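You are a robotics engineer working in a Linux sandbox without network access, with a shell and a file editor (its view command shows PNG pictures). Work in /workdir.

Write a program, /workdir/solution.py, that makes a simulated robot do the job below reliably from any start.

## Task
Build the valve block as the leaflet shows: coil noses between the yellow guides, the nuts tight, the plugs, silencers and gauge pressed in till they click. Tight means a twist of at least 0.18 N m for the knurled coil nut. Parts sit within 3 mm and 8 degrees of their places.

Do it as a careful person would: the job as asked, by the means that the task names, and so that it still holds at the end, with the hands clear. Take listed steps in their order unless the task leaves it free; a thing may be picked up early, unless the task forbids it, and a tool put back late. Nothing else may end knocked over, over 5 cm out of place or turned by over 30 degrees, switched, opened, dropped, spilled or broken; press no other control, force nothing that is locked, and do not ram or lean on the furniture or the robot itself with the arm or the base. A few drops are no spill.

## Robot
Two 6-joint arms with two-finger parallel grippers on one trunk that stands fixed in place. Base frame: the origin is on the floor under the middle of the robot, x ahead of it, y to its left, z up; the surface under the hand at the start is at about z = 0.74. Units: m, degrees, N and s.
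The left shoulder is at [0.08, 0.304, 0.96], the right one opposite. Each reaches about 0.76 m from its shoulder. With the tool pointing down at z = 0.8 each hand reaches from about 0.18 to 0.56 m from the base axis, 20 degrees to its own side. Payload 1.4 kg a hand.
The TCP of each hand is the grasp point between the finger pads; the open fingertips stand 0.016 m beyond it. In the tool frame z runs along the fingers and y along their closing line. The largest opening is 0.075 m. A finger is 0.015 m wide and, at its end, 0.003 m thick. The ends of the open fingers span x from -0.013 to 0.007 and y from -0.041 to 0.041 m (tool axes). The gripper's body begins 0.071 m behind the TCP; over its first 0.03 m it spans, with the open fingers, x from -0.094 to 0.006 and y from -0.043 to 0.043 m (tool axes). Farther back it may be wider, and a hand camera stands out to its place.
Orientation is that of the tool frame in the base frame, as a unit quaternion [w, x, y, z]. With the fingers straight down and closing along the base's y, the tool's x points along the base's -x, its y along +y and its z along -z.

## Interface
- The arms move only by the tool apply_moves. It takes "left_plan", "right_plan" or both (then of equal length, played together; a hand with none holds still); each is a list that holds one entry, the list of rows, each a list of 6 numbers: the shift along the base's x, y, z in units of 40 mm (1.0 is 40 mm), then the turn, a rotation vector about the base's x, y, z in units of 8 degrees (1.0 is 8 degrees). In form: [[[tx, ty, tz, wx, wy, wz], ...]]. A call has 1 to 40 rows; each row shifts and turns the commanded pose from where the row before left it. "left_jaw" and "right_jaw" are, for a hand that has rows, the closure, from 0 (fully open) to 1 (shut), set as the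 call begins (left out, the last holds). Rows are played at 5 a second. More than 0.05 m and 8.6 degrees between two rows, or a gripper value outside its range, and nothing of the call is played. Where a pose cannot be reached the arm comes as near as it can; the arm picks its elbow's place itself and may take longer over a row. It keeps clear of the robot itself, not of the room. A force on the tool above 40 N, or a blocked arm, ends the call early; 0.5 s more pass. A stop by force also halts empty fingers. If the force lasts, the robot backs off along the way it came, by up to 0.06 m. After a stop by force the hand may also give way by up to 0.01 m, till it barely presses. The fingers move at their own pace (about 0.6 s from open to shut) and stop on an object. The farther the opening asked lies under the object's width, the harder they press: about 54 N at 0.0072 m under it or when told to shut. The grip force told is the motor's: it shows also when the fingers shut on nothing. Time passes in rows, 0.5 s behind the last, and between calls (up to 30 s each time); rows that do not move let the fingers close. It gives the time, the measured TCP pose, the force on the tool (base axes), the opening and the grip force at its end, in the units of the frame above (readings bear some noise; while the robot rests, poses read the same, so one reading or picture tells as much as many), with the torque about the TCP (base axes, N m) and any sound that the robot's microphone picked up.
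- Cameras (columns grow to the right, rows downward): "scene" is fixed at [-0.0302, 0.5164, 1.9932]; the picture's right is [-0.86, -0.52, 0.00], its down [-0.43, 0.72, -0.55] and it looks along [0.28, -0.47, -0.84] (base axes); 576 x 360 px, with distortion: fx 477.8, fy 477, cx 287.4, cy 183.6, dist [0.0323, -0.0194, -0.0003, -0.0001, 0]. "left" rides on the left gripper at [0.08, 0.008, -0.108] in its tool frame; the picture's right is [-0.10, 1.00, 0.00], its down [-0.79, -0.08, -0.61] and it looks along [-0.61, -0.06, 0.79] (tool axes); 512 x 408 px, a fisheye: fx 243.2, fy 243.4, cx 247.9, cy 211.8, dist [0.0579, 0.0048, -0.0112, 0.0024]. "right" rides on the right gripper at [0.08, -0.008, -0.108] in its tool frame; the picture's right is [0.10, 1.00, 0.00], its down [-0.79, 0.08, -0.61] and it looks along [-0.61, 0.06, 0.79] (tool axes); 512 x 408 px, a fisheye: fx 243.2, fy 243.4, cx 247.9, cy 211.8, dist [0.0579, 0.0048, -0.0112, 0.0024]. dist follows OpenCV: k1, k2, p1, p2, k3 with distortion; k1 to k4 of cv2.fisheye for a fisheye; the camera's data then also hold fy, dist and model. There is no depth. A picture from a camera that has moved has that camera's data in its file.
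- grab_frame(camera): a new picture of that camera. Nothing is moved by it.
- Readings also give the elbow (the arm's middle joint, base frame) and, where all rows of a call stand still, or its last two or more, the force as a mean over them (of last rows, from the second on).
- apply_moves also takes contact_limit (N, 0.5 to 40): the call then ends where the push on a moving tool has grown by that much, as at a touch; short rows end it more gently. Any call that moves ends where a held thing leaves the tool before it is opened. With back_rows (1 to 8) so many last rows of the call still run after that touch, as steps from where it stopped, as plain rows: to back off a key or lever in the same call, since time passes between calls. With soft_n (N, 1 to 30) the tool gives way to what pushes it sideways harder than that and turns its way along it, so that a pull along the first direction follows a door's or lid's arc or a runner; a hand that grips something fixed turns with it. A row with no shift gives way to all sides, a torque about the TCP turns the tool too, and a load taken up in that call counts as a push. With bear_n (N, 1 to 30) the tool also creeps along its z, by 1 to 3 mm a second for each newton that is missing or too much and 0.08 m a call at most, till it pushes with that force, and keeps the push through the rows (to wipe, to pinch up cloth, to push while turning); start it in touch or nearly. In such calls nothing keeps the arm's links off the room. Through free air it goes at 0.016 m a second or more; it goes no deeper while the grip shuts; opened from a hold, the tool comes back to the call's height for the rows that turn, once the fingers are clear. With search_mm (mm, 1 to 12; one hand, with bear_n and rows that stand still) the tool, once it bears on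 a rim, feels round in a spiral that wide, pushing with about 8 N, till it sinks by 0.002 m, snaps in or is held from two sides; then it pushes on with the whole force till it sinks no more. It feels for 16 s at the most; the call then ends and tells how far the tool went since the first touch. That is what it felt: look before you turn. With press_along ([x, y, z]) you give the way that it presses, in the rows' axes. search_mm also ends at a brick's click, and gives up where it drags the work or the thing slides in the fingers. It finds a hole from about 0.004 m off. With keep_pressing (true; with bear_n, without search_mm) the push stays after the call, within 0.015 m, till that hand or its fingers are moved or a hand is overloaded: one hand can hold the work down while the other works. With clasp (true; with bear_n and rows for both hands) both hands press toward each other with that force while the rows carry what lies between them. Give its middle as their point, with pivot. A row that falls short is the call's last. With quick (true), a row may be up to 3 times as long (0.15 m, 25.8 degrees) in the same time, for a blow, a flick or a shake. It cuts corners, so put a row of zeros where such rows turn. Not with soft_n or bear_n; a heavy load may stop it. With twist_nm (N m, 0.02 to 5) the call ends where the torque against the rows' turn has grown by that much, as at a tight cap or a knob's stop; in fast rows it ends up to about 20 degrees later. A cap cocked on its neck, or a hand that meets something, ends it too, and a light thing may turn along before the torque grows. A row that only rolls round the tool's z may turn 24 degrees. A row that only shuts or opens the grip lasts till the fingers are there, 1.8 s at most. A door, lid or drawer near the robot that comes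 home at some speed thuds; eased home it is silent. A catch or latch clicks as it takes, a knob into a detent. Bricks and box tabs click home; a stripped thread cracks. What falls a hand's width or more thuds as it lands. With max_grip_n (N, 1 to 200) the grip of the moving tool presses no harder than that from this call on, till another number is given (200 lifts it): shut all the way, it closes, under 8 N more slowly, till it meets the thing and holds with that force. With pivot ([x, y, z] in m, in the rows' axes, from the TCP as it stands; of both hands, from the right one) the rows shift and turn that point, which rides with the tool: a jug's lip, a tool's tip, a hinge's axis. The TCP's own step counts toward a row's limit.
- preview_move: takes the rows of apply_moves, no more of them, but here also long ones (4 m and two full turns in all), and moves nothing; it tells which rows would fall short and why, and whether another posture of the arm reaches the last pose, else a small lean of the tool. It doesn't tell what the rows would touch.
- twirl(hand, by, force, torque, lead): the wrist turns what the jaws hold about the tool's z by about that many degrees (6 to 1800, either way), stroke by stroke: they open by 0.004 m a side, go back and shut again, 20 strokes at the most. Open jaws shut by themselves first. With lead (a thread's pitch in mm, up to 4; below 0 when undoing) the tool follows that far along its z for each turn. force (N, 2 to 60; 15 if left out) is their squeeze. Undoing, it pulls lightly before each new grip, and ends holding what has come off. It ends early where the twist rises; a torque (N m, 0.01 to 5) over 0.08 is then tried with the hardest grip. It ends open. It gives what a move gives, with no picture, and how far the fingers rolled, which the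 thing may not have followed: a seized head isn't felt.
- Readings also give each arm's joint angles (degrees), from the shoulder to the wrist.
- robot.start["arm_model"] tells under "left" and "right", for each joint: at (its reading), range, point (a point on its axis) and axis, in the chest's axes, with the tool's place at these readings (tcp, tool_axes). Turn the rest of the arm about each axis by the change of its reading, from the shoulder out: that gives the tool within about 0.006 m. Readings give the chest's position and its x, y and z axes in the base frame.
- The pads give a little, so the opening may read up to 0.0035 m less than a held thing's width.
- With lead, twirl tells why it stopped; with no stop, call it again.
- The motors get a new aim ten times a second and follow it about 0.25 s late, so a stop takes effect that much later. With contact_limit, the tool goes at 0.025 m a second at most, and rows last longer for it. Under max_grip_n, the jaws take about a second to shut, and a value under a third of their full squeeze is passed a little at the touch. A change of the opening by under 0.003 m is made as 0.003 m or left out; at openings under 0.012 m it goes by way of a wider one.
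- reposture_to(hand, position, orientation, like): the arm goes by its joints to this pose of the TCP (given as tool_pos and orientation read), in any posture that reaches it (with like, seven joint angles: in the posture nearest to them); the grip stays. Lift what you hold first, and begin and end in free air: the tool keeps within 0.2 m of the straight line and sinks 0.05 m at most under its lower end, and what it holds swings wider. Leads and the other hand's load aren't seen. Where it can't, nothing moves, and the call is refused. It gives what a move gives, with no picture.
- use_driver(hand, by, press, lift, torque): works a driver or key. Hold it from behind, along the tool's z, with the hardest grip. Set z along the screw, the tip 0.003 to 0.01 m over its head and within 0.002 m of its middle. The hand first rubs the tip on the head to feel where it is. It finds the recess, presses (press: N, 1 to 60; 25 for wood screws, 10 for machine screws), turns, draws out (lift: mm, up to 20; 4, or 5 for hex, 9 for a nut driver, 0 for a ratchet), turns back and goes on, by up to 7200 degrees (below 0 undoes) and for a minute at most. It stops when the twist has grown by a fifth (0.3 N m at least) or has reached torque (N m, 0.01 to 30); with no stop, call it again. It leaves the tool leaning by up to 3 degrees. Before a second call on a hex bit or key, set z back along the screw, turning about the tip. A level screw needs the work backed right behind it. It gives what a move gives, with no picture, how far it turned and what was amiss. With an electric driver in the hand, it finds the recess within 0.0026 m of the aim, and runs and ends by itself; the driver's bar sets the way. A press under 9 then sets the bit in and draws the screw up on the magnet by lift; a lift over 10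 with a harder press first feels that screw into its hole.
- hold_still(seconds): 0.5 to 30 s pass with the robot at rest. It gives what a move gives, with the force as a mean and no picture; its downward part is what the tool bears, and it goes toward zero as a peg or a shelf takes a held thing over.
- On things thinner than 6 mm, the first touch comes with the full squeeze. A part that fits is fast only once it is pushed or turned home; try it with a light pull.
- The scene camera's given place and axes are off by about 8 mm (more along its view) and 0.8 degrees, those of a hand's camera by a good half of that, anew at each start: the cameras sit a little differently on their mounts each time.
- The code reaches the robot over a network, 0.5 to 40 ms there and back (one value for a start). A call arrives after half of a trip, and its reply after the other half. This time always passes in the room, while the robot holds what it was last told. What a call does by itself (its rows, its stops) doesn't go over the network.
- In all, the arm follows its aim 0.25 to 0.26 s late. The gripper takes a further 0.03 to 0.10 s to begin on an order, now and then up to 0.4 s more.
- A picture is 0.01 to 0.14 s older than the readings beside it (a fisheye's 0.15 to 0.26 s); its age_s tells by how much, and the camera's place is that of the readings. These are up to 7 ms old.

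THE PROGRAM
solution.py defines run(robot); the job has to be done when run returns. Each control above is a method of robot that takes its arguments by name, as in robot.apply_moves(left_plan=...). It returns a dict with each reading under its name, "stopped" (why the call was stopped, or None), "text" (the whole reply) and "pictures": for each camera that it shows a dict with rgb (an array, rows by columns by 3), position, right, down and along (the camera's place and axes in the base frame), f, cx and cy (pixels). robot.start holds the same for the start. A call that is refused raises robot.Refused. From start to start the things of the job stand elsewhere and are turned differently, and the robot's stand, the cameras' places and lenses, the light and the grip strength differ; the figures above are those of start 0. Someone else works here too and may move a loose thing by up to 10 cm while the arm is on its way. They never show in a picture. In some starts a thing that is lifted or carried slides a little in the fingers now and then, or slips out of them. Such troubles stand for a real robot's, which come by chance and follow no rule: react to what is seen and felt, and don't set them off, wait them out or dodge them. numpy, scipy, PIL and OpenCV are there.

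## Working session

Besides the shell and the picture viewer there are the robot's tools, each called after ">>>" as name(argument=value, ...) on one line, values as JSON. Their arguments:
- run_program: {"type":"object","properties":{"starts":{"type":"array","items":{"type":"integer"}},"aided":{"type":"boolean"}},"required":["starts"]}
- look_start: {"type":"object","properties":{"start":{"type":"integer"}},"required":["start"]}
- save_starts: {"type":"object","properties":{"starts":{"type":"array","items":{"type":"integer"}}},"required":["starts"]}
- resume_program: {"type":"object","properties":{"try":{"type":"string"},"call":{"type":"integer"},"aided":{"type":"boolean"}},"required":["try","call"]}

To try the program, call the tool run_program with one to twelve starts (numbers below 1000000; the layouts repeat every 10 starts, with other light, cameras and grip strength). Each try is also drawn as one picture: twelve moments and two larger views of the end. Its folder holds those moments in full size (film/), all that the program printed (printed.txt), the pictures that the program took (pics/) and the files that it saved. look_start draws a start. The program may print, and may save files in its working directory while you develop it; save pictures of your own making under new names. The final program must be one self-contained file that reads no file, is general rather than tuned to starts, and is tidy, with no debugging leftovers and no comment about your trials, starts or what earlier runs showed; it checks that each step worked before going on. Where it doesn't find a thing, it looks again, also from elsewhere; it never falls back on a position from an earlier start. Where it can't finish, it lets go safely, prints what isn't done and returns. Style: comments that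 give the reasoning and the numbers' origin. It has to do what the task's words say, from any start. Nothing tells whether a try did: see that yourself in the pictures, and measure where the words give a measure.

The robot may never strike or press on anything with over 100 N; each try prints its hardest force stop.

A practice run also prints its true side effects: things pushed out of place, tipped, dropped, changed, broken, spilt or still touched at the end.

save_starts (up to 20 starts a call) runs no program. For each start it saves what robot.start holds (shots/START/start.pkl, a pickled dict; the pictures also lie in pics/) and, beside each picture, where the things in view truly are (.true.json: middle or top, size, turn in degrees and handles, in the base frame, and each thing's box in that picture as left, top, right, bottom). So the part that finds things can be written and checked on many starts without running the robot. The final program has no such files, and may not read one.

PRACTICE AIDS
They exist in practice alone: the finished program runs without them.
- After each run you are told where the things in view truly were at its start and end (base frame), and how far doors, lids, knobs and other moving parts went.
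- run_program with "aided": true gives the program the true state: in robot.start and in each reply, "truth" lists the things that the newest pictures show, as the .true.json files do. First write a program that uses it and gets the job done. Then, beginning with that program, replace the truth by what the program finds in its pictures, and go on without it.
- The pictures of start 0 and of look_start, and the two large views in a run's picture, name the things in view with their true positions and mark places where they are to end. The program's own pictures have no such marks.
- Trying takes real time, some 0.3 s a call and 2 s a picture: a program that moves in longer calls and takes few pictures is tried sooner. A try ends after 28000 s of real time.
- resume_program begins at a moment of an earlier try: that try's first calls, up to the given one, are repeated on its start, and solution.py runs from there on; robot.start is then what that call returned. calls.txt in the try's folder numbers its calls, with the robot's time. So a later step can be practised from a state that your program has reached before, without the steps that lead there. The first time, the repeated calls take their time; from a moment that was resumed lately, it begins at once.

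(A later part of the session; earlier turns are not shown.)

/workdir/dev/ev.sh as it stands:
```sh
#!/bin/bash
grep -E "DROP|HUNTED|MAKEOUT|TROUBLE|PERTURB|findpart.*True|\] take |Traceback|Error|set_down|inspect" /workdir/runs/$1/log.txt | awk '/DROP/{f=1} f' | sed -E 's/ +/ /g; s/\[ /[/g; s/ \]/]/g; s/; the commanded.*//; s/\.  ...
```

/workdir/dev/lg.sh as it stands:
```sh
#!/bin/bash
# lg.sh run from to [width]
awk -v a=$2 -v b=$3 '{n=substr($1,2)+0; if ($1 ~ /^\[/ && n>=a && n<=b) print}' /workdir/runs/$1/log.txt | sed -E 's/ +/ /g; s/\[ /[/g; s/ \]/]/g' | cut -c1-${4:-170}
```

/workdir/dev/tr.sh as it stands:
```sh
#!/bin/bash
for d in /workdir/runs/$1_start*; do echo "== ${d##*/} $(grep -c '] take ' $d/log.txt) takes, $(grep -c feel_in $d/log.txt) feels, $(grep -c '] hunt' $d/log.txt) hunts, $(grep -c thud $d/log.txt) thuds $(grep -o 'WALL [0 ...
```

>>> run_program(starts=[20,21,22,23,24,25,27,28], aided=true)

```text
start 20: the program ran to its end; ended at 1117 s after 322 calls; force stops 0; side effects: none; picture: runs/018_start20/film.png
truly, at the start (base frame, m): valve manifold middle [0.448, -0.192, 0.791], turned 7.0 degrees; solenoid coil middle [0.538, 0.142, 0.765], turned -73.0 degrees; solenoid coil middle [0.555, 0.085, 0.765], turned -73.0 degrees; solenoid coil middle [0.572, 0.027, 0.765], turned -73.0 degrees; knurled coil nut middle [0.474, 0.123, 0.758], turned -73.0 degrees; knurled coil nut middle [0.492, 0.066, 0.758], turned -73.0 degrees; knurled coil nut middle [0.509, 0.023, 0.759], turned 107.0 degrees; indicator plug middle [0.455, -0.372, 0.764], turned -90.0 degrees; indicator plug middle [0.445, -0.417, 0.764], turned -118.0 degrees; indicator plug middle [0.443, -0.496, 0.764], turned 96.0 degrees; silencer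 middle [0.521, -0.372, 0.773], turned -90.0 degrees; silencer middle [0.522, -0.432, 0.773], turned -90.0 degrees; pressure gauge middle [0.522, -0.492, 0.771], turned -90.0 degrees; fittings holder middle [0.492, -0.432, 0.752], turned -90.0 degrees; solenoid holder middle [0.526, 0.076, 0.749], turned -73.0 degrees
truly, at the end (base frame, m): 
Giving up: a step failed again and again
Not done: 1 of 2 nuts.
Not done: 2 of 2 plugs.
Not done: 2 of 2 silencers.
Not done: 1 of 1 gauges.
home 3

start 21: the program ran to its end; ended at 1181 s after 507 calls; force stops 0; side effects: none; picture: runs/018_start21/film.png
truly, at the start (base frame, m): valve manifold middle [0.53, 0.104, 0.791], turned 99.0 degrees; solenoid coil middle [0.598, 0.462, 0.765], turned -70.0 degrees; solenoid coil middle [0.618, 0.406, 0.765], turned -70.0 degrees; solenoid coil middle [0.639, 0.349, 0.765], turned -70.0 degrees; knurled coil nut middle [0.541, 0.462, 0.758], turned -47.0 degrees; knurled coil nut middle [0.556, 0.383, 0.758], turned -70.0 degrees; knurled coil nut middle [0.577, 0.327, 0.758], turned -70.0 degrees; indicator plug middle [0.435, -0.125, 0.764], turned -74.0 degrees; indicator plug middle [0.452, -0.182, 0.764], turned -74.0 degrees; indicator plug middle [0.469, -0.24, 0.764], turned -74.0 degrees; silencer middle [0.498, -0.106, 0.773], turned -74.0 degrees; silencer middle [0.515, -0.163, 0.773], turned -74.0 degrees; pressure gauge middle [0.532, -0.221, 0.771], turned -74.0 degrees; fittings holder middle [0.486, -0.172, 0.752], turned -74.0 degrees; solenoid holder middle [0.59, 0.396, 0.749], turned -70.0 degrees
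truly, at the end (base frame, m): valve manifold middle [0.53, 0.104, 0.791], turned 99.0 degrees; solenoid coil middle [0.559, 0.428, 0.762], turned -177.0 degrees; solenoid coil middle [0.51, 0.101, 0.817], turned 98.0 degrees; solenoid coil middle [0.519, 0.044, 0.817], turned 99.0 degrees; knurled coil nut middle [0.504, 0.1, 0.847], turned -121.0 degrees; knurled coil nut middle [0.553, 0.283, 0.753], turned 166.0 degrees; knurled coil nut middle [0.513, 0.042, 0.847], turned -94.0 degrees; indicator plug middle [0.479, -0.115, 0.758], turned -148.0 degrees; indicator plug middle [0.576, 0.052, 0.795], turned -80.0 degrees; indicator plug middle [0.567, 0.11, 0.794], turned 99.0 degrees; silencer middle [0.47, 0.214, 0.796], turned -131.0 degrees; silencer middle [0.509, 0.22, 0.796], turned -110.0 degrees; pressure gauge middle [0.526, -0.016, 0.795], turned -52.0 degrees; fittings holder middle [0.486, -0.172, 0.752], turned -73.0 degrees
home 9

start 22: the program ran to its end; ended at 1274 s after 556 calls; force stops 0; side effects: none; picture: runs/018_start22/film.png
truly, at the start (base frame, m): valve manifold middle [0.439, -0.182, 0.791], turned -2.0 degrees; solenoid coil middle [0.453, 0.282, 0.765], turned -66.0 degrees; solenoid coil middle [0.477, 0.227, 0.765], turned -66.0 degrees; solenoid coil middle [0.502, 0.172, 0.765], turned -66.0 degrees; knurled coil nut middle [0.393, 0.255, 0.758], turned -66.0 degrees; knurled coil nut middle [0.403, 0.189, 0.758], turned 56.0 degrees; knurled coil nut middle [0.425, 0.133, 0.758], turned 112.0 degrees; indicator plug middle [0.432, -0.316, 0.764], turned -80.0 degrees; indicator plug middle [0.442, -0.375, 0.764], turned -80.0 degrees; indicator plug middle [0.452, -0.434, 0.764], turned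 -80.0 degrees; silencer middle [0.497, -0.305, 0.773], turned -80.0 degrees; silencer middle [0.507, -0.364, 0.773], turned -80.0 degrees; pressure gauge middle [0.517, -0.423, 0.771], turned -80.0 degrees; fittings holder middle [0.477, -0.369, 0.752], turned -80.0 degrees; solenoid holder middle [0.45, 0.215, 0.749], turned -66.0 degrees
truly, at the end (base frame, m): valve manifold middle [0.439, -0.182, 0.791], turned -2.0 degrees; solenoid coil middle [0.439, -0.161, 0.817], turned -3.0 degrees; solenoid coil middle [0.477, 0.227, 0.765], turned -66.0 degrees; solenoid coil middle [0.381, -0.159, 0.817], turned -2.0 degrees; knurled coil nut middle [0.393, 0.255, 0.758], turned -66.0 degrees; knurled coil nut middle [0.382, -0.153, 0.847], turned 53.0 degrees; knurled coil nut middle [0.44, -0.156, 0.847], turned -54.0 degrees; indicator plug middle [0.379, -0.217, 0.795], turned -3.0 degrees; indicator plug middle [0.397, -0.272, 0.751], turned -117.0 degrees; indicator plug middle [0.437, -0.22, 0.794], turned -2.0 degrees; silencer middle [0.557, -0.184, 0.796], turned 140.0 degrees; silencer middle [0.558, -0.144, 0.796], turned -95.0 degrees; pressure gauge middle [0.322, -0.155, 0.794], turned 78.0 degrees; solenoid holder middle [0.45, 0.215, 0.749], turned -66.0 degrees; fittings holder middle [0.477, -0.369, 0.752], turned -80.0 degrees
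home 9

start 23: the program ran to its end; ended at 1834 s after 677 calls; force stops 0; side effects: none; picture: runs/018_start23/film.png
truly, at the start (base frame, m): valve manifold middle [0.548, 0.109, 0.791], turned 94.0 degrees; solenoid coil middle [0.649, 0.446, 0.765], turned -103.0 degrees; solenoid coil middle [0.636, 0.388, 0.765], turned -103.0 degrees; solenoid coil middle [0.622, 0.329, 0.765], turned -103.0 degrees; knurled coil nut middle [0.564, 0.447, 0.758], turned -176.0 degrees; knurled coil nut middle [0.571, 0.403, 0.758], turned -103.0 degrees; knurled coil nut middle [0.558, 0.344, 0.758], turned -103.0 degrees; indicator plug middle [0.443, -0.126, 0.764], turned -77.0 degrees; indicator plug middle [0.441, -0.204, 0.764], turned 158.0 degrees; indicator plug middle [0.469, -0.243, 0.764], turned -77.0 degrees; silencer middle [0.507, -0.112, 0.773], turned -77.0 degrees; silencer middle [0.521, -0.17, 0.773], turned -77.0 degrees; pressure gauge middle [0.534, -0.229, 0.771], turned -77.0 degrees; fittings holder middle [0.491, -0.177, 0.752], turned -77.0 degrees
truly, at the end (base frame, m): valve manifold middle [0.548, 0.109, 0.791], turned 94.0 degrees; solenoid coil middle [0.65, 0.446, 0.765], turned -103.0 degrees; solenoid coil middle [0.528, 0.107, 0.817], turned 94.0 degrees; solenoid coil middle [0.532, 0.049, 0.817], turned 94.0 degrees; knurled coil nut middle [0.564, 0.444, 0.758], turned -176.0 degrees; knurled coil nut middle [0.522, 0.107, 0.847], turned -141.0 degrees; knurled coil nut middle [0.526, 0.049, 0.847], turned -157.0 degrees; indicator plug middle [0.59, 0.054, 0.795], turned -88.0 degrees; indicator plug middle [0.586, 0.111, 0.795], turned 94.0 degrees; indicator plug middle [0.469, -0.243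, 0.764], turned -77.0 degrees; silencer middle [0.498, 0.224, 0.796], turned -137.0 degrees; silencer middle [0.538, 0.226, 0.796], turned -106.0 degrees; pressure gauge middle [0.534, -0.011, 0.795], turned -75.0 degrees; fittings holder middle [0.491, -0.177, 0.752], turned -77.0 degrees; solenoid holder middle [0.608, 0.394, 0.749], turned -103.0 degrees
home 9

start 24: the program did not end by itself; ended at 367 s after 123 calls; force stops 0; side effects: none; picture: runs/018_start24/film.png
truly, at the start (base frame, m): valve manifold middle [0.546, -0.014, 0.791], turned -127.0 degrees; solenoid coil middle [0.544, 0.328, 0.765], turned -158.0 degrees; solenoid coil middle [0.523, 0.284, 0.765], turned -122.0 degrees; solenoid coil middle [0.491, 0.233, 0.765], turned -122.0 degrees; knurled coil nut middle [0.499, 0.369, 0.758], turned -122.0 degrees; knurled coil nut middle [0.448, 0.321, 0.758], turned 79.0 degrees; knurled coil nut middle [0.435, 0.268, 0.758], turned -122.0 degrees; indicator plug middle [0.561, -0.243, 0.764], turned -99.0 degrees; indicator plug middle [0.552, -0.302, 0.764], turned -99.0 degrees; indicator plug middle [0.543, -0.361, 0.764], turned -99.0 degrees; silencer middle [0.627, -0.253, 0.773], turned -99.0 degrees; silencer middle [0.617, -0.313, 0.773], turned -99.0 degrees; pressure gauge middle [0.608, -0.372, 0.771], turned -99.0 degrees; solenoid holder middle [0.498, 0.299, 0.749], turned -122.0 degrees; fittings holder middle [0.588, -0.308, 0.752], turned -99.0 degrees
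truly, at the end (base frame, m): valve manifold middle [0.546, -0.014, 0.791], turned -127.0 degrees; solenoid coil middle [0.562, -0.026, 0.817], turned -126.0 degrees; solenoid coil middle [0.597, 0.02, 0.817], turned -126.0 degrees; solenoid coil middle [0.48, 0.219, 0.768], turned -119.0 degrees; knurled coil nut middle [0.499, 0.369, 0.758], turned -122.0 degrees; knurled coil nut middle [0.448, 0.321, 0.758], turned 79.0 degrees; knurled coil nut middle [0.435, 0.268, 0.758], turned -122.0 degrees; indicator plug middle [0.561, -0.243, 0.764], turned -99.0 degrees; indicator plug middle [0.552, -0.302, 0.764], turned -99.0 degrees; indicator plug middle [0.543, -0.361, 0.764], turned -99.0 degrees; silencer middle [0.627, -0.253, 0.773], turned -99.0 degrees; silencer middle [0.617, -0.313, 0.773], turned -99.0 degrees; pressure gauge middle [0.608, -0.372, 0.771], turned -99.0 degrees; solenoid holder middle [0.498, 0.3, 0.749], turned -122.0 degrees; fittings holder middle [0.588, -0.308, 0.752], turned -99.0 degrees

start 25: the program ran to its end; ended at 977 s after 422 calls; force stops 0; side effects: none; picture: runs/018_start25/film.png
truly, at the start (base frame, m): valve manifold middle [0.557, 0.02, 0.791], turned -144.0 degrees; solenoid coil middle [0.531, 0.372, 0.765], turned -64.0 degrees; solenoid coil middle [0.557, 0.318, 0.765], turned -64.0 degrees; solenoid coil middle [0.583, 0.264, 0.765], turned -64.0 degrees; knurled coil nut middle [0.471, 0.344, 0.758], turned -64.0 degrees; knurled coil nut middle [0.497, 0.29, 0.758], turned -64.0 degrees; knurled coil nut middle [0.499, 0.243, 0.758], turned 47.0 degrees; indicator plug middle [0.443, -0.22, 0.764], turned -100.0 degrees; indicator plug middle [0.423, -0.259, 0.764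], turned 97.0 degrees; indicator plug middle [0.421, -0.338, 0.764], turned -100.0 degrees; silencer middle [0.508, -0.232, 0.773], turned -100.0 degrees; silencer middle [0.497, -0.291, 0.773], turned -100.0 degrees; pressure gauge middle [0.486, -0.35, 0.771], turned -100.0 degrees; fittings holder middle [0.467, -0.285, 0.752], turned -100.0 degrees; solenoid holder middle [0.53, 0.305, 0.749], turned -64.0 degrees
truly, at the end (base frame, m): valve manifold middle [0.557, 0.02, 0.791], turned -144.0 degrees; solenoid coil middle [0.569, 0.004, 0.817], turned -143.0 degrees; solenoid coil middle [0.616, 0.038, 0.817], turned -143.0 degrees; solenoid coil middle [0.573, 0.263, 0.77], turned -65.0 degrees; knurled coil nut middle [0.619, 0.034, 0.847], turned -78.0 degrees; knurled coil nut middle [0.573, -0.001, 0.847], turned -51.0 degrees; knurled coil nut middle [0.501, 0.239, 0.763], turned 96.0 degrees; indicator plug middle [0.534, 0.05, 0.794], turned -144.0 degrees; indicator plug middle [0.472, -0.223, 0.758], turned 15.0 degrees; indicator plug middle [0.581, 0.085, 0.795], turned -143.0 degrees; silencer middle [0.488, -0.085, 0.796], turned -2.0 degrees; silencer middle [0.464, -0.052, 0.796], turned 121.0 degrees; pressure gauge middle [0.665, 0.072, 0.794], turned -74.0 degrees; fittings holder middle [0.467, -0.285, 0.752], turned -100.0 degrees; solenoid holder middle [0.53, 0.306, 0.749], turned -64.0 degrees
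home 9

start 27: the program ran to its end; ended at 1142 s after 487 calls; force stops 0; side effects: none; picture: runs/018_start27/film.png
truly, at the start (base frame, m): valve manifold middle [0.585, 0.125, 0.791], turned -167.0 degrees; solenoid coil middle [0.599, 0.459, 0.765], turned -114.0 degrees; solenoid coil middle [0.575, 0.404, 0.765], turned -114.0 degrees; solenoid coil middle [0.55, 0.35, 0.765], turned -114.0 degrees; knurled coil nut middle [0.523, 0.483, 0.758], turned -18.0 degrees; knurled coil nut middle [0.514, 0.431, 0.758], turned -114.0 degrees; knurled coil nut middle [0.49, 0.376, 0.758], turned -114.0 degrees; indicator plug middle [0.522, -0.077, 0.764], turned -118.0 degrees; indicator plug middle [0.493, -0.13, 0.764], turned -118.0 degrees; indicator plug middle [0.465, -0.183, 0.764], turned -118.0 degrees; silencer middle [0.58, -0.109, 0.773], turned -118.0 degrees; silencer middle [0.558, -0.177, 0.773], turned -102.0 degrees; pressure gauge middle [0.523, -0.214, 0.771], turned -118.0 degrees; solenoid holder middle [0.547, 0.417, 0.749], turned -114.0 degrees; fittings holder middle [0.525, -0.147, 0.752], turned -118.0 degrees
truly, at the end (base frame, m): valve manifold middle [0.585, 0.125, 0.791], turned -167.0 degrees; solenoid coil middle [0.645, 0.119, 0.817], turned -166.0 degrees; solenoid coil middle [0.589, 0.106, 0.817], turned -168.0 degrees; solenoid coil middle [0.558, 0.328, 0.768], turned -107.0 degrees; knurled coil nut middle [0.522, 0.483, 0.758], turned -18.0 degrees; knurled coil nut middle [0.591, 0.1, 0.847], turned 142.0 degrees; knurled coil nut middle [0.647, 0.113, 0.847], turned -67.0 degrees; indicator plug middle [0.576, 0.162, 0.795], turned -167.0 degrees; indicator plug middle [0.632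, 0.176, 0.794], turned -167.0 degrees; indicator plug middle [0.479, -0.199, 0.76], turned -151.0 degrees; silencer middle [0.479, 0.057, 0.796], turned -95.0 degrees; silencer middle [0.47, 0.096, 0.796], turned 67.0 degrees; pressure gauge middle [0.705, 0.131, 0.794], turned -143.0 degrees; fittings holder middle [0.525, -0.147, 0.752], turned -118.0 degrees; solenoid holder middle [0.547, 0.417, 0.749], turned -114.0 degrees
home 9

start 28: the program ran to its end; ended at 926 s after 413 calls; force stops 0; side effects: none; picture: runs/018_start28/film.png
truly, at the start (base frame, m): valve manifold middle [0.404, -0.239, 0.791], turned -179.0 degrees; solenoid coil middle [0.447, 0.153, 0.765], turned -53.0 degrees; solenoid coil middle [0.483, 0.105, 0.765], turned -53.0 degrees; solenoid coil middle [0.521, 0.036, 0.765], turned 81.0 degrees; knurled coil nut middle [0.394, 0.113, 0.758], turned -53.0 degrees; knurled coil nut middle [0.432, 0.052, 0.759], turned 114.0 degrees; knurled coil nut middle [0.467, 0.018, 0.758], turned -53.0 degrees; indicator plug middle [0.367, -0.372, 0.764], turned -79.0 degrees; indicator plug middle [0.356, -0.417, 0.764], turned 15.0 degrees; indicator plug middle [0.389, -0.49, 0.764], turned -79.0 degrees; silencer middle [0.432, -0.36, 0.773], turned -79.0 degrees; silencer middle [0.443, -0.419, 0.773], turned -79.0 degrees; pressure gauge middle [0.454, -0.478, 0.771], turned -79.0 degrees; fittings holder middle [0.413, -0.425, 0.752], turned -79.0 degrees; solenoid holder middle [0.459, 0.087, 0.749], turned -53.0 degrees
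truly, at the end (base frame, m): valve manifold middle [0.404, -0.239, 0.791], turned -179.0 degrees; solenoid coil middle [0.405, -0.259, 0.817], turned -179.0 degrees; solenoid coil middle [0.462, -0.258, 0.817], turned -179.0 degrees; solenoid coil middle [0.521, 0.036, 0.765], turned 81.0 degrees; knurled coil nut middle [0.405, -0.265, 0.847], turned 108.0 degrees; knurled coil nut middle [0.432, 0.052, 0.759], turned 114.0 degrees; knurled coil nut middle [0.463, -0.264, 0.847], turned -22.0 degrees; indicator plug middle [0.404, -0.201, 0.795], turned 1.0 degrees; indicator plug middle [0.485, -0.137, 0.754], turned -1.0 degrees; indicator plug middle [0.462, -0.2, 0.795], turned 1.0 degrees; silencer middle [0.287, -0.284, 0.796], turned 111.0 degrees; silencer middle [0.286, -0.244, 0.796], turned -68.0 degrees; pressure gauge middle [0.523, -0.259, 0.794], turned -34.0 degrees; fittings holder middle [0.413, -0.425, 0.752], turned -79.0 degrees; solenoid holder middle [0.459, 0.087, 0.749], turned -53.0 degrees
home 9
```

```bash
cd /workdir; ls runs/018_start24; cat runs/018_start24/printed.txt; tail -5 runs/018_start24/calls.txt; tail -25 runs/018_start24/log.txt | cut -c1-200; dev/tr.sh 018
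```

```text
calls.txt
film
film.png
log.txt
pics
printed.txt
solution.py
119 359.1 s grab_frame
120 360.5 s apply_moves
121 362.2 s apply_moves
122 366.8 s apply_moves
123 366.8 s grab_frame
[112 328]   play l 24 tool [394.3 299.4 839.4] F [0.1 0.  0.6] w 35.2
[113 328]   look so0.69/143 co0.82/171 nu0.72/72 nu0.94/16 nu0.75/73 ma0.40/863 seen 2 sh0.84 tool [390.  296.4 836.9]  ERR [ 0.4 -3.7  0. ] tilt 0  
[113 328] TROUBLE a holder has been moved 
[113 328] recover
[114 343]   play l 1 tool [390.2 296.3 836.4] F [-1.   0.2  0.7] w 46.2
[115 345]   play l 6 tool [390.1 295.7 861.9] F [ 0.  -0.3 -0.2] w 46.2
[115 345] fit_part nut [575.  48. 832.]
[115 345] fetch nut [575.  48. 832.]
[115 345] inspect solenoid holder
[115 345] look_at  230 0
[116 349]   play l 18 tool [455.3 320.2 875.5] F [-0.4  0.7  0.8] w 75.0
[117 349] FINDHOLDER solenoid holder True [452.7 325.4 740. ]
[117 349]   look so0.50/177 co0.84/176 nu0.94/65 nu0.90/73 nu0.35/71 ma0.40/884 seen 3 sh0.45 tool [455.4 320.6 874.5]  ERR [ 4.6 -4.7  0.1] tilt 0  
[117 349] take left nut w25.6 tilt45 [402. 344. 750.]
[118 359]   play l 25 tool [394.6 340.7 839.7] F [ 2.1 -0.1 -0.8] w 37.0
[119 359]   look so0.55/183 co0.88/154 nu0.73/78 nu0.81/74 nu0.60/75 ma0.45/293 seen 4 sh0.73 tool [394.6 340.3 839.2]  ERR [ 4.2 -4.4 -0.1] tilt 0  
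[119 359] TROUBLE the nut needs another grip 
[119 359] recover
[120 360]   play l 1 tool [394.2 341.2 838.7] F [-0.5 -0.4  2.2] w 48.0
[121 362]   play l 6 tool [393.1 341.6 864.6] F [-2.1 -0.3 -2.8] w 48.0
[121 362] fit_part nut [575.  48. 832.]
[121 362] fetch nut [575.  48. 832.]
[121 362] take left nut w25.6 tilt45 [391. 291. 750.]
[122 367]   play l 10 tool [360.2 307.6 850.9] F [ 1.3  0.5 -1.2] w 37.0
[123 367] FINDHOLDER solenoid holder True [452.5 327.3 740. ]
== 018_start20 20 takes, 0 feels, 15 hunts, 1 thuds WALL 1892
[31 80] dropped on purpose 
[71 220] the coil is not where it was 
[123 362] dropped on purpose 
[135 390] the nut needs another grip 
[164 463] the nut is not where it was 
   x12
[321 1112] a step failed again and again 
== 018_start21 24 takes, 2 feels, 9 hunts, 0 thuds WALL 2000
[31 83] dropped on purpose 
[80 216] the coil needs another grip 
[135 319] dropped on purpose 
[168 381] the nut is not where it was 
[213 460] dropped on purpose 
[257 582] the plug needs another grip 
[311 686] dropped on purpose 
[346 771] the silencer is not where it was 
[398 882] dropped on purpose 
[461 1072] the gauge needs another grip 
[501 1167] stopped in row 14 (left hand): the arm was blocked
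== 018_start22 25 takes, 6 feels, 10 hunts, 1 thuds WALL 2254
[34 81] dropped on purpose 
[50 172] the coil needs another grip 
[54 189] a holder has been moved 
   x2
[90 291] the coil needs another grip 
[151 408] dropped on purpose 
[187 478] the nut is not where it was 
   x2
[264 630] dropped on purpose 
[302 714] the plug needs another grip 
[340 776] dropped on purpose 
[371 831] the silencer is not where it was 
[441 993] the silencer does not click 
[498 1123] dropped on purpose 
== 018_start23 32 takes, 4 feels, 19 hunts, 1 thuds WALL 2918
[33 83] dropped on purpose 
[69 188] the coil needs another grip 
[127 290] dropped on purpose 
[165 362] the nut is not where it was 
   x2
[260 585] the plug needs another grip 
[275 637] dropped on purpose 
[313 728] a holder has been moved 
[353 813] dropped on purpose 
[388 895] no grip brings a silencer to its place 
[456 1050] dropped on purpose 
[495 1173] the gauge is not where it was 
   x8
[630 1722] the gauge needs another grip 
[671 1819] stopped in row 15 (left hand): the arm was blocked
== 018_start24 8 takes, 0 feels, 2 hunts, 0 thuds 
[31 76] dropped on purpose 
[67 181] the coil needs another grip 
[80 207] the part slipped out of the fingers 
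[113 328] a holder has been moved 
[119 359] the nut needs another grip 
== 018_start25 19 takes, 1 feels, 8 hunts, 0 thuds WALL 1746
[31 74] dropped on purpose 
[67 179] the coil is not where it was 
[114 294] dropped on purpose 
[126 325] the nut needs another grip 
[153 371] the nut is not where it was 
[213 496] dropped on purpose 
[247 568] the plug needs another grip 
[283 650] dropped on purpose 
[317 716] the silencer is not where it was 
[363 803] dropped on purpose 
== 018_start27 24 takes, 3 feels, 9 hunts, 1 thuds WALL 2026
[32 82] dropped on purpose 
[54 161] the part slipped out of the fingers 
[114 303] the nut needs another grip 
   x4
[141 360] dropped on purpose 
[153 390] the nut needs another grip 
[181 459] the nut is not where it was 
[229 548] dropped on purpose 
[278 658] the plug needs another grip 
[320 730] dropped on purpose 
[387 890] the silencer is not where it was 
[451 1047] dropped on purpose 
== 018_start28 18 takes, 2 feels, 7 hunts, 1 thuds WALL 1627
[31 80] dropped on purpose 
[64 173] the coil needs another grip 
[103 242] dropped on purpose 
[141 322] the nut is not where it was 
[191 429] dropped on purpose 
[230 526] the plug needs another grip 
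[274 618] dropped on purpose 
[306 681] the silencer is not where it was 
[382 860] dropped on purpose 
```

```bash
cd /workdir; free -m; cat /sys/fs/cgroup/memory.max /sys/fs/cgroup/memory.peak /sys/fs/cgroup/memory.events 2>/dev/null; dmesg 2>/dev/null | tail -8; ls -la --time-style=full-iso runs/018_start24 runs/018_start24/pics | tail -12; ls -la --time-style=full-iso runs/018_start28/log.txt; dev/ev.sh 018_start20 170 | sed -n 1,60p
```

```text
               total        used        free      shared  buff/cache   available
Mem:            3984         297        3405          13         512        3687
Swap:              0           0           0
-rw-r--r-- 1 agent agent    275 1970-01-01 00:00:00.000000000 +0000 126_left.json
-rw-r--r-- 1 agent agent 335416 1970-01-01 00:00:00.000000000 +0000 126_left.png
-rw-r--r-- 1 agent agent    274 1970-01-01 00:00:00.000000000 +0000 134_left.json
-rw-r--r-- 1 agent agent 334347 1970-01-01 00:00:00.000000000 +0000 134_left.png
-rw-r--r-- 1 agent agent    276 1970-01-01 00:00:00.000000000 +0000 137_left.json
-rw-r--r-- 1 agent agent 329134 1970-01-01 00:00:00.000000000 +0000 137_left.png
-rw-r--r-- 1 agent agent    274 1970-01-01 00:00:00.000000000 +0000 142_left.json
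-rw-r--r-- 1 agent agent 331066 1970-01-01 00:00:00.000000000 +0000 142_left.png
-rw-r--r-- 1 agent agent    275 1970-01-01 00:00:00.000000000 +0000 144_left.json
-rw-r--r-- 1 agent agent 335840 1970-01-01 00:00:00.000000000 +0000 144_left.png
-rw-r--r-- 1 agent agent    275 1970-01-01 00:00:00.000000000 +0000 149_left.json
-rw-r--r-- 1 agent agent 326377 1970-01-01 00:00:00.000000000 +0000 149_left.png
-rw-r--r-- 1 agent agent 51923 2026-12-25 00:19:23.028572643 +0000 runs/018_start28/log.txt
[28 77] DROP coil [437.1 -160.9 882.2]
[31 80] TROUBLE dropped on purpose 
[49 156] MAKEOUT 0.88 [404.2 -8.9 754.5] up [0 -0 1] ERR [2.2 0.5 -0.5] tilt 0
[49 156] HUNTED coil [404.2 -8.9 755] up [-0 0 1] ERR [2.2 0.5 0] tilt 0
[49 156] take right coil w24 tilt10 [404 -9 740]
[69 215] PERTURB holder [-25.4 25.2 0] 1.375578393456312
[69 215] take right coil w24 tilt40 [530 111 750]
[71 220] TROUBLE the coil is not where it was 
[82 254] MAKEOUT 0.93 [556.2 85.9 764.3] up [0 0 1] ERR [2.7 -0.9 -0.8] tilt 0
[82 254] HUNTED coil [556.2 85.9 765] up [-0 -0 1] ERR [2.7 -0.9 0] tilt 0
[82 254] take right coil w24 tilt40 [556 86 750]
[108 333] take right nut w25.6 tilt-10 [505 23 750]
[120 358] DROP nut [442.7 -99.8 845.8]
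[123 362] TROUBLE dropped on purpose 
[133 379] MAKEOUT 0.68 [488.7 -95.8 747.7] up [-0 0 -1] ERR [-0 0.3 -0.3] tilt 180
[133 379] HUNTED nut [488.7 -95.8 748] up [0 -0 -1] ERR [-0 0.3 0.1] tilt 180
[133 379] take right nut w25.6 tilt-10 [486 60 750]
[135 390] TROUBLE the nut needs another grip 
[137 393] take right nut w25.6 tilt25 [486 68 750]
[162 437] PERTURB nut [81 30.2 0]
[162 437] take right nut w25.6 tilt170 [570 -66 756]
[164 463] TROUBLE the nut is not where it was 
[174 484] MAKEOUT 0.77 [488.6 -95.9 748.3] up [-0 0 -1] ERR [-0 0.2 0.3] tilt 180
[174 484] HUNTED nut [488.6 -95.9 748] up [0 -0 -1] ERR [-0 0.2 0.1] tilt 180
[174 484] take right nut w25.6 tilt140 [489 -96 756]
[176 517] TROUBLE the nut is not where it was 
[186 540] MAKEOUT 0.75 [488.8 -96 748] up [-0 -0 -1] ERR [0.1 0.1 0] tilt 180
[186 540] HUNTED nut [488.8 -96 748] up [0 0 -1] ERR [0.1 0.1 0.1] tilt 180
[186 540] take right nut w25.6 tilt140 [489 -96 756]
[188 572] TROUBLE the nut is not where it was 
[198 594] MAKEOUT 0.73 [488.7 -95.7 748.2] up [0 -0 -1] ERR [0 0.4 0.2] tilt 180
[198 594] HUNTED nut [488.7 -95.7 748] up [-0 0 -1] ERR [0 0.4 0.1] tilt 180
[198 594] take right nut w25.6 tilt140 [489 -96 756]
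[200 627] TROUBLE the nut is not where it was 
[210 650] MAKEOUT 0.78 [488.8 -95.9 748.1] up [0 0 -1] ERR [0.2 0.2 0.1] tilt 180
[210 650] HUNTED nut [488.8 -95.9 748] up [-0 -0 -1] ERR [0.2 0.2 0.1] tilt 180
[210 650] take right nut w25.6 tilt140 [489 -96 756]
[212 680] TROUBLE the nut is not where it was 
[222 701] MAKEOUT 0.74 [488.7 -95.5 748] up [0 0 -1] ERR [0.1 0.5 0.1] tilt 180
[222 701] HUNTED nut [488.7 -95.5 748] up [0 0 -1] ERR [0.1 0.5 0.1] tilt 180
[222 701] take right nut w25.6 tilt140 [489 -96 756]
[224 733] TROUBLE the nut is not where it was 
[234 757] MAKEOUT 0.77 [488.8 -95.8 748] up [-0 0 -1] ERR [0.2 0.2 -0] tilt 180
[234 757] HUNTED nut [488.8 -95.8 748] up [-0 0 -1] ERR [0.2 0.2 0.1] tilt 180
[234 757] take right nut w25.6 tilt140 [489 -96 756]
[236 788] TROUBLE the nut is not where it was 
[246 808] MAKEOUT 0.77 [488.7 -95.9 748.3] up [-0 0 -1] ERR [0 0.2 0.3] tilt 180
[246 808] HUNTED nut [488.7 -95.9 748] up [0 -0 -1] ERR [0 0.2 0] tilt 180
[246 808] take right nut w25.6 tilt175 [489 -96 756]
[256 848] set_down right [290 0 756]
[269 875] MAKEOUT 0.75 [293.5 -3.9 749.4] up [0 0 -1] 
[269 875] HUNTED nut [293.5 -3.9 748] up [0 0 -1] 
[269 875] take right nut w25.6 tilt140 [294 -4 756]
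[271 903] TROUBLE the nut is not where it was 
[281 923] MAKEOUT 0.75 [293.6 -4 749.1] up [0 0 -1] 
[281 923] HUNTED nut [293.6 -4 748] up [0 0 -1] 
[281 923] take right nut w25.6 tilt140 [294 -4 756]
[283 952] TROUBLE the nut is not where it was 
[293 970] MAKEOUT 0.78 [294.6 -4.7 747.7] up [-0 0 -1] 
[293 970] HUNTED nut [294.6 -4.7 748] up [-0 0 -1] 
```

```bash
cd /workdir; dev/lg.sh 018_start20 174 176 200; dev/lg.sh 018_start23 490 520 200 | grep -E "look |take|TROUBLE|HUNTED"; cd dev; python3 sv.py 018_start20 2 1 176 raw 176; cp m.png m1.png; python3 sv.py 018_start23 2 1 511 raw 511; python3 -c "
import cv2,numpy as np
cv2.imwrite('m.png',np.vstack([cv2.imread('m1.png'),cv2.imread('m.png')]))"
```

```text
[174 484] look so0.66/188 ma0.77/851 seen 0 sh-1.00 tool [486. -91.9 861.3] ERR [85.8 15.9 0.1] tilt 180 
[174 484] MAKEOUT 0.77 [488.6 -95.9 748.3] up [-0. 0. -1.] ERR [-0. 0.2 0.3] tilt 180
[174 484] HUNTED nut [488.6 -95.9 748.] up [0. -0. -1.] ERR [-0. 0.2 0.1] tilt 180
[174 484] take right nut w25.6 tilt140 [489. -96. 756.]
[175 517] play r 16 tool [480.3 -93.3 821.6] F [1.7 1.1 -0.2] w 36.7
[176 517] look so0.70/130 co0.86/151 nu0.35/55 nu0.56/9 ma0.57/1266 seen 1 sh0.82 tool [479.3 -93.3 819.1] ERR [-0. 0.2 0.1] tilt 180 
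[176 517] TROUBLE the nut is not where it was 
[176 517] recover
[491 1140] look fi0.53/531 pl0.88/32 ma0.63/46 seen 1 sh-1.00 tool [322.1 -237.2 842.] ERR [-2.6 4.9 0.9] tilt 180 
[493 1144] look fi0.57/442 pl0.68/75 ma0.64/310 seen 1 sh-1.00 tool [329.9 -238.8 842.1] ERR [-2.6 4.9 0.9] tilt 180 
[493 1144] HUNTED gauge [316.9 -250.3 761.3] up [-0. -0. -1.] ERR [-1.1 4.1 0.5] tilt 180
[493 1144] take right gauge w39.4 tilt140 [317. -250. 783.]
[495 1173] look ga0.34/58 seen 0 sh0.71 tool [323.2 -244.3 823.2] ERR [-1.1 4.1 0.5] tilt 180 
[495 1173] TROUBLE the gauge is not where it was 
[499 1180] look ma0.24/235 seen 0 sh-1.00 tool [307.4 -242.7 893.6] ERR [-1.1 4.1 0.5] tilt 180 
[501 1186] look ma0.61/725 seen 0 sh-1.00 tool [204.2 -306.1 967.5] ERR [-1.1 4.1 0.5] tilt 180 
[503 1191] look ma0.16/43 seen 0 sh-1.00 tool [227.5 -128.2 839.3] ERR [-1.1 4.1 0.5] tilt 180 
[505 1193] look ma0.13/46 seen 0 sh-1.00 tool [226.9 -128.7 837.7] ERR [-1.1 4.1 0.5] tilt 180 
[507 1205] look ma0.57/403 seen 0 sh0.13 tool [306.1 -270.8 839.6] ERR [152.9 78.4 -25.] tilt 180 
[509 1211] look fi0.55/561 pl0.72/54 ma0.69/32 seen 1 sh-1.00 tool [325.3 -239.3 842.4] ERR [152.9 78.4 -25.] tilt 180 
[511 1214] look fi0.70/366 pl0.77/75 ma0.69/377 seen 1 sh-1.00 tool [332.8 -240.2 841.] ERR [152.9 78.4 -25.] tilt 180 
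[511 1214] HUNTED gauge [317. -250.2 761.3] up [0. 0. -1.] ERR [-1.1 4. 0.5] tilt 180
[511 1214] take right gauge w39.4 tilt140 [317. -250. 783.]
[513 1243] look ga0.48/88 ma0.53/45 seen 0 sh0.66 tool [331.1 -252.9 829.1] ERR [-1.1 4. 0.5] tilt 180 
[513 1243] TROUBLE the gauge is not where it was 
[517 1251] look ma0.54/382 seen 0 sh-1.00 tool [312.1 -242.7 885.8] ERR [-1.1 4. 0.5] tilt 180 
[519 1257] look fi0.71/82 ma0.58/394 seen 0 sh-1.00 tool [257.7 -233.2 893.5] ERR [-1.1 4. 0.5] tilt 180 
```

View /workdir/dev/m.png

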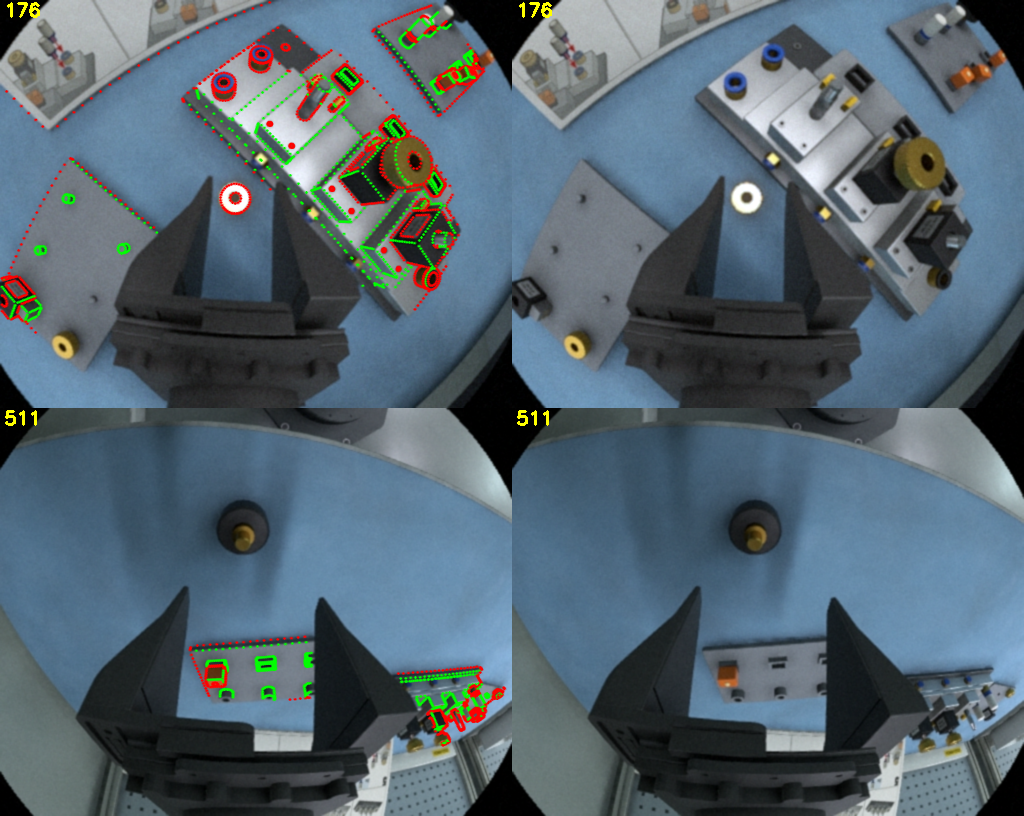

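```bash
cd /workdir; dev/lg.sh 018_start27 112 128 170 | grep -vE "play|recover|fit_part|fetch"; echo; dev/lg.sh 018_start21 490 507 190; echo; dev/lg.sh 018_start23 664 672 190
```

```text
[112 296] look fi1.00/46 co0.82/175 ma0.63/824 seen 1 sh-1.00 tool [588.1 101.3 850.4] ERR [4.5 -1.9 -6.3] tilt 0 TRUE [0.4 -0.5 -0.6] yaw -1 
[112 296] MEASURE coil -0.7 sh 0.60 ERR [-0.7 0.2 -0.1] tilt 0 TRUE [0.4 -0.5 -0.6] yaw -1
[112 296] take left nut w25.6 tilt35 [493. 371. 750.]
[114 303] look so0.73/182 co0.97/120 nu0.78/74 nu0.75/81 nu0.71/77 ma0.40/521 seen 4 sh0.71 tool [484.3 367.5 835.9] ERR [-0. -2.2 0.2] tilt 0 
[114 303] TROUBLE the nut needs another grip 
[116 317] take left nut w25.6 tilt35 [493. 371. 750.]
[118 321] look so0.73/174 nu0.72/74 nu0.76/76 nu0.75/77 ma0.59/1198 seen 3 sh0.75 tool [487.4 373.4 839.5] ERR [-0.1 -2.4 0.2] tilt 0 
[118 321] TROUBLE the nut needs another grip 
[120 324] take left nut w25.6 tilt35 [517. 427. 750.]
[122 328] look so0.79/172 nu0.66/73 nu0.78/77 nu0.72/75 ma0.60/1046 seen 3 sh0.78 tool [509.8 428.4 838.5] ERR [-0.6 -2.1 0.2] tilt 0 
[122 328] TROUBLE the nut needs another grip 
[124 330] take left nut w25.6 tilt35 [525. 478. 750.]
[126 334] look so0.78/170 nu0.67/75 nu0.83/76 nu0.73/75 ma0.62/800 seen 3 sh0.67 tool [515.9 478.9 843.4] ERR [-0.6 -1.6 0.2] tilt 3 
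[126 334] TROUBLE the nut needs another grip 
[128 337] take left nut w25.6 tilt35 [493. 372. 750.]

[490 1135] play l 4 foot [3.5 3. 13.1] lean [-0.7 -0.9] yaw 0.0 F [1.6 -1.2 -0.8] w 38.4
[491 1137] play l 4 foot [3.8 3.1 12.6] lean [-0.9 -0.8] yaw 0.0 F [0.2 -0.4 -1.4] w 38.4
[492 1138] play l 4 foot [3.7 3.1 12.7] lean [-0.8 -0.8] yaw -0.0 F [0.7 -0.8 -1.3] w 38.4
[492 1138] press [494. -20. 823.] 6
[493 1141] play l 12 foot [2.9 2.3 9.9] lean [-1. -0.7] yaw -0.0 F [-0.4 0. 2.9] w 38.4
[493 1141] feel_in 8 4
[494 1147] TEXT apply_moves the left tool went since the first touch: [0.0048, 0.0002, -0.0078] | stopped in row 3 (left hand): it sank and bears again, or is held from two sides; the comman
[495 1148] press [499. -18. 814.] 6
[496 1150] play l 10 foot [0.4 -7. 3.6] lean [2.8 3.6] yaw -0.0 F [0.8 -1.4 3.] w 38.4
[496 1150] press [494. -20. 812.] 14
[497 1154] play l 16 foot [-1. -4.8 1.8] lean [1.1 0.8] yaw -0.0 F [3. -1.1 1.2] w 38.4
[497 1154] press [494. -20. 812.] 20
[498 1158] play l 15 foot [-1.4 -4.2 1.5] lean [1. 0.6] yaw -0.0 F [4. 0.1 1.] w 38.4
[498 1158] press [494. -20. 812.] 26
[499 1163] play l 16 foot [-1.6 -4.3 0.7] lean [0.8 0.7] yaw 0.0 F [-2.2 4.2 2.] w 38.4
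[499 1163] press [494. -20. 812.] 32
[500 1166] TEXT apply_moves stops so far: 1 | stopped in row 14 (left hand): the arm was blocked; the commanded pose is now the measured one
[501 1167] TEXT reposture_to stops so far: 1
[501 1167] TROUBLE stopped in row 14 (left hand): the arm was blocked; the commanded pose is now the measured one 
[501 1167] recover
[502 1168] TEXT apply_moves stops so far: 1
[502 1168] play l 7 foot [-1.1 -6.8 2.4] lean [1.6 1.3] yaw -0.0 F [0.3 -0.7 -1.] w 38.4
[503 1169] TEXT apply_moves stops so far: 1
[503 1169] play l 2 foot [-0.3 -6.7 1.6] lean [1.5 1.2] yaw -0.0 F [0.1 -0.5 -0.2] w 38.4
[503 1169] PULL True 0.2 foot [-0.3 -6.7 1.6] lean [1.5 1.2] yaw -0.0
[503 1169] let_go left placed
[504 1171] TEXT apply_moves stops so far: 1
[504 1171] play l 1 foot [0.2 -7.1 1.7] lean [1.5 1.2] yaw 0.0 F [0.1 -1.2 0.9] w 50.4
[505 1173] TEXT apply_moves stops so far: 1
[505 1173] play l 7 tool [498.9 -17. 842.2] F [0.5 -1.1 -1.] w 50.4
[505 1173] fit_part gauge [514. -18. 773.]
[506 1173] look fi0.54/159 pl0.69/88 ma0.66/677 seen 1 sh-1.00 tool [498.7 -16.8 841.9] ERR [0.5 -7.2 1.1] tilt 0 TRUE [0.2 0.6 0.6] yaw -151 
[506 1173] MEASURE gauge 0.7 sh 0.53 ERR [-0.2 -0.6 0.1] tilt 0 TRUE [0.2 0.6 0.6] yaw -151
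[506 1173] withdraw
[506 1173] park left
[507 1181] TEXT apply_moves stops so far: 1
[507 1181] play l 38 tool [218.5 521.5 988.3] F [1.3 1.1 -0.5] w 50.4
[507 1181] DONE 9
[507 1181] WALL 2000 {'reposture_to': array([5. , 6.6]), 'apply_moves': array([359. , 1325.8]), 'grab_frame': array([143. , 264.8])} cpu 256.226755739

[664 1799] TEXT apply_moves the left tool went since the first touch: [0.0058, 0.0004, -0.0079] | stopped in row 3 (left hand): it sank and bears again, or is held from two sides; the comman
[665 1800] press [519. -7. 816.] 6
[666 1802] play l 10 foot [-0.5 -7. 3.5] lean [3.1 4.8] yaw 0.0 F [-0.9 0.7 3.8] w 38.5
[666 1802] press [515. -9. 814.] 14
[667 1807] play l 17 foot [-1.2 -5.3 0.8] lean [1.2 0.6] yaw -0.0 F [1.6 0.9 1.] w 38.5
[667 1807] press [515. -9. 814.] 20
[668 1811] play l 15 foot [-1.4 -5.1 0.4] lean [1. 0.6] yaw 0.0 F [0.6 1.4 1.6] w 38.5
[668 1811] press [515. -9. 814.] 26
[669 1815] play l 16 foot [-1.4 -5.2 0.5] lean [0.9 0.7] yaw 0.0 F [2.8 1.2 0.1] w 38.5
[669 1815] press [515. -9. 814.] 32
[670 1818] TEXT apply_moves stops so far: 1 | stopped in row 15 (left hand): the arm was blocked; the commanded pose is now the measured one
[671 1819] TEXT reposture_to stops so far: 1
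[671 1819] TROUBLE stopped in row 15 (left hand): the arm was blocked; the commanded pose is now the measured one 
[671 1819] recover
[672 1821] TEXT apply_moves stops so far: 1
[672 1821] play l 7 foot [-0.3 -7.6 1.5] lean [1.7 1.] yaw 0.0 F [0.6 0.4 -2.1] w 38.5
```

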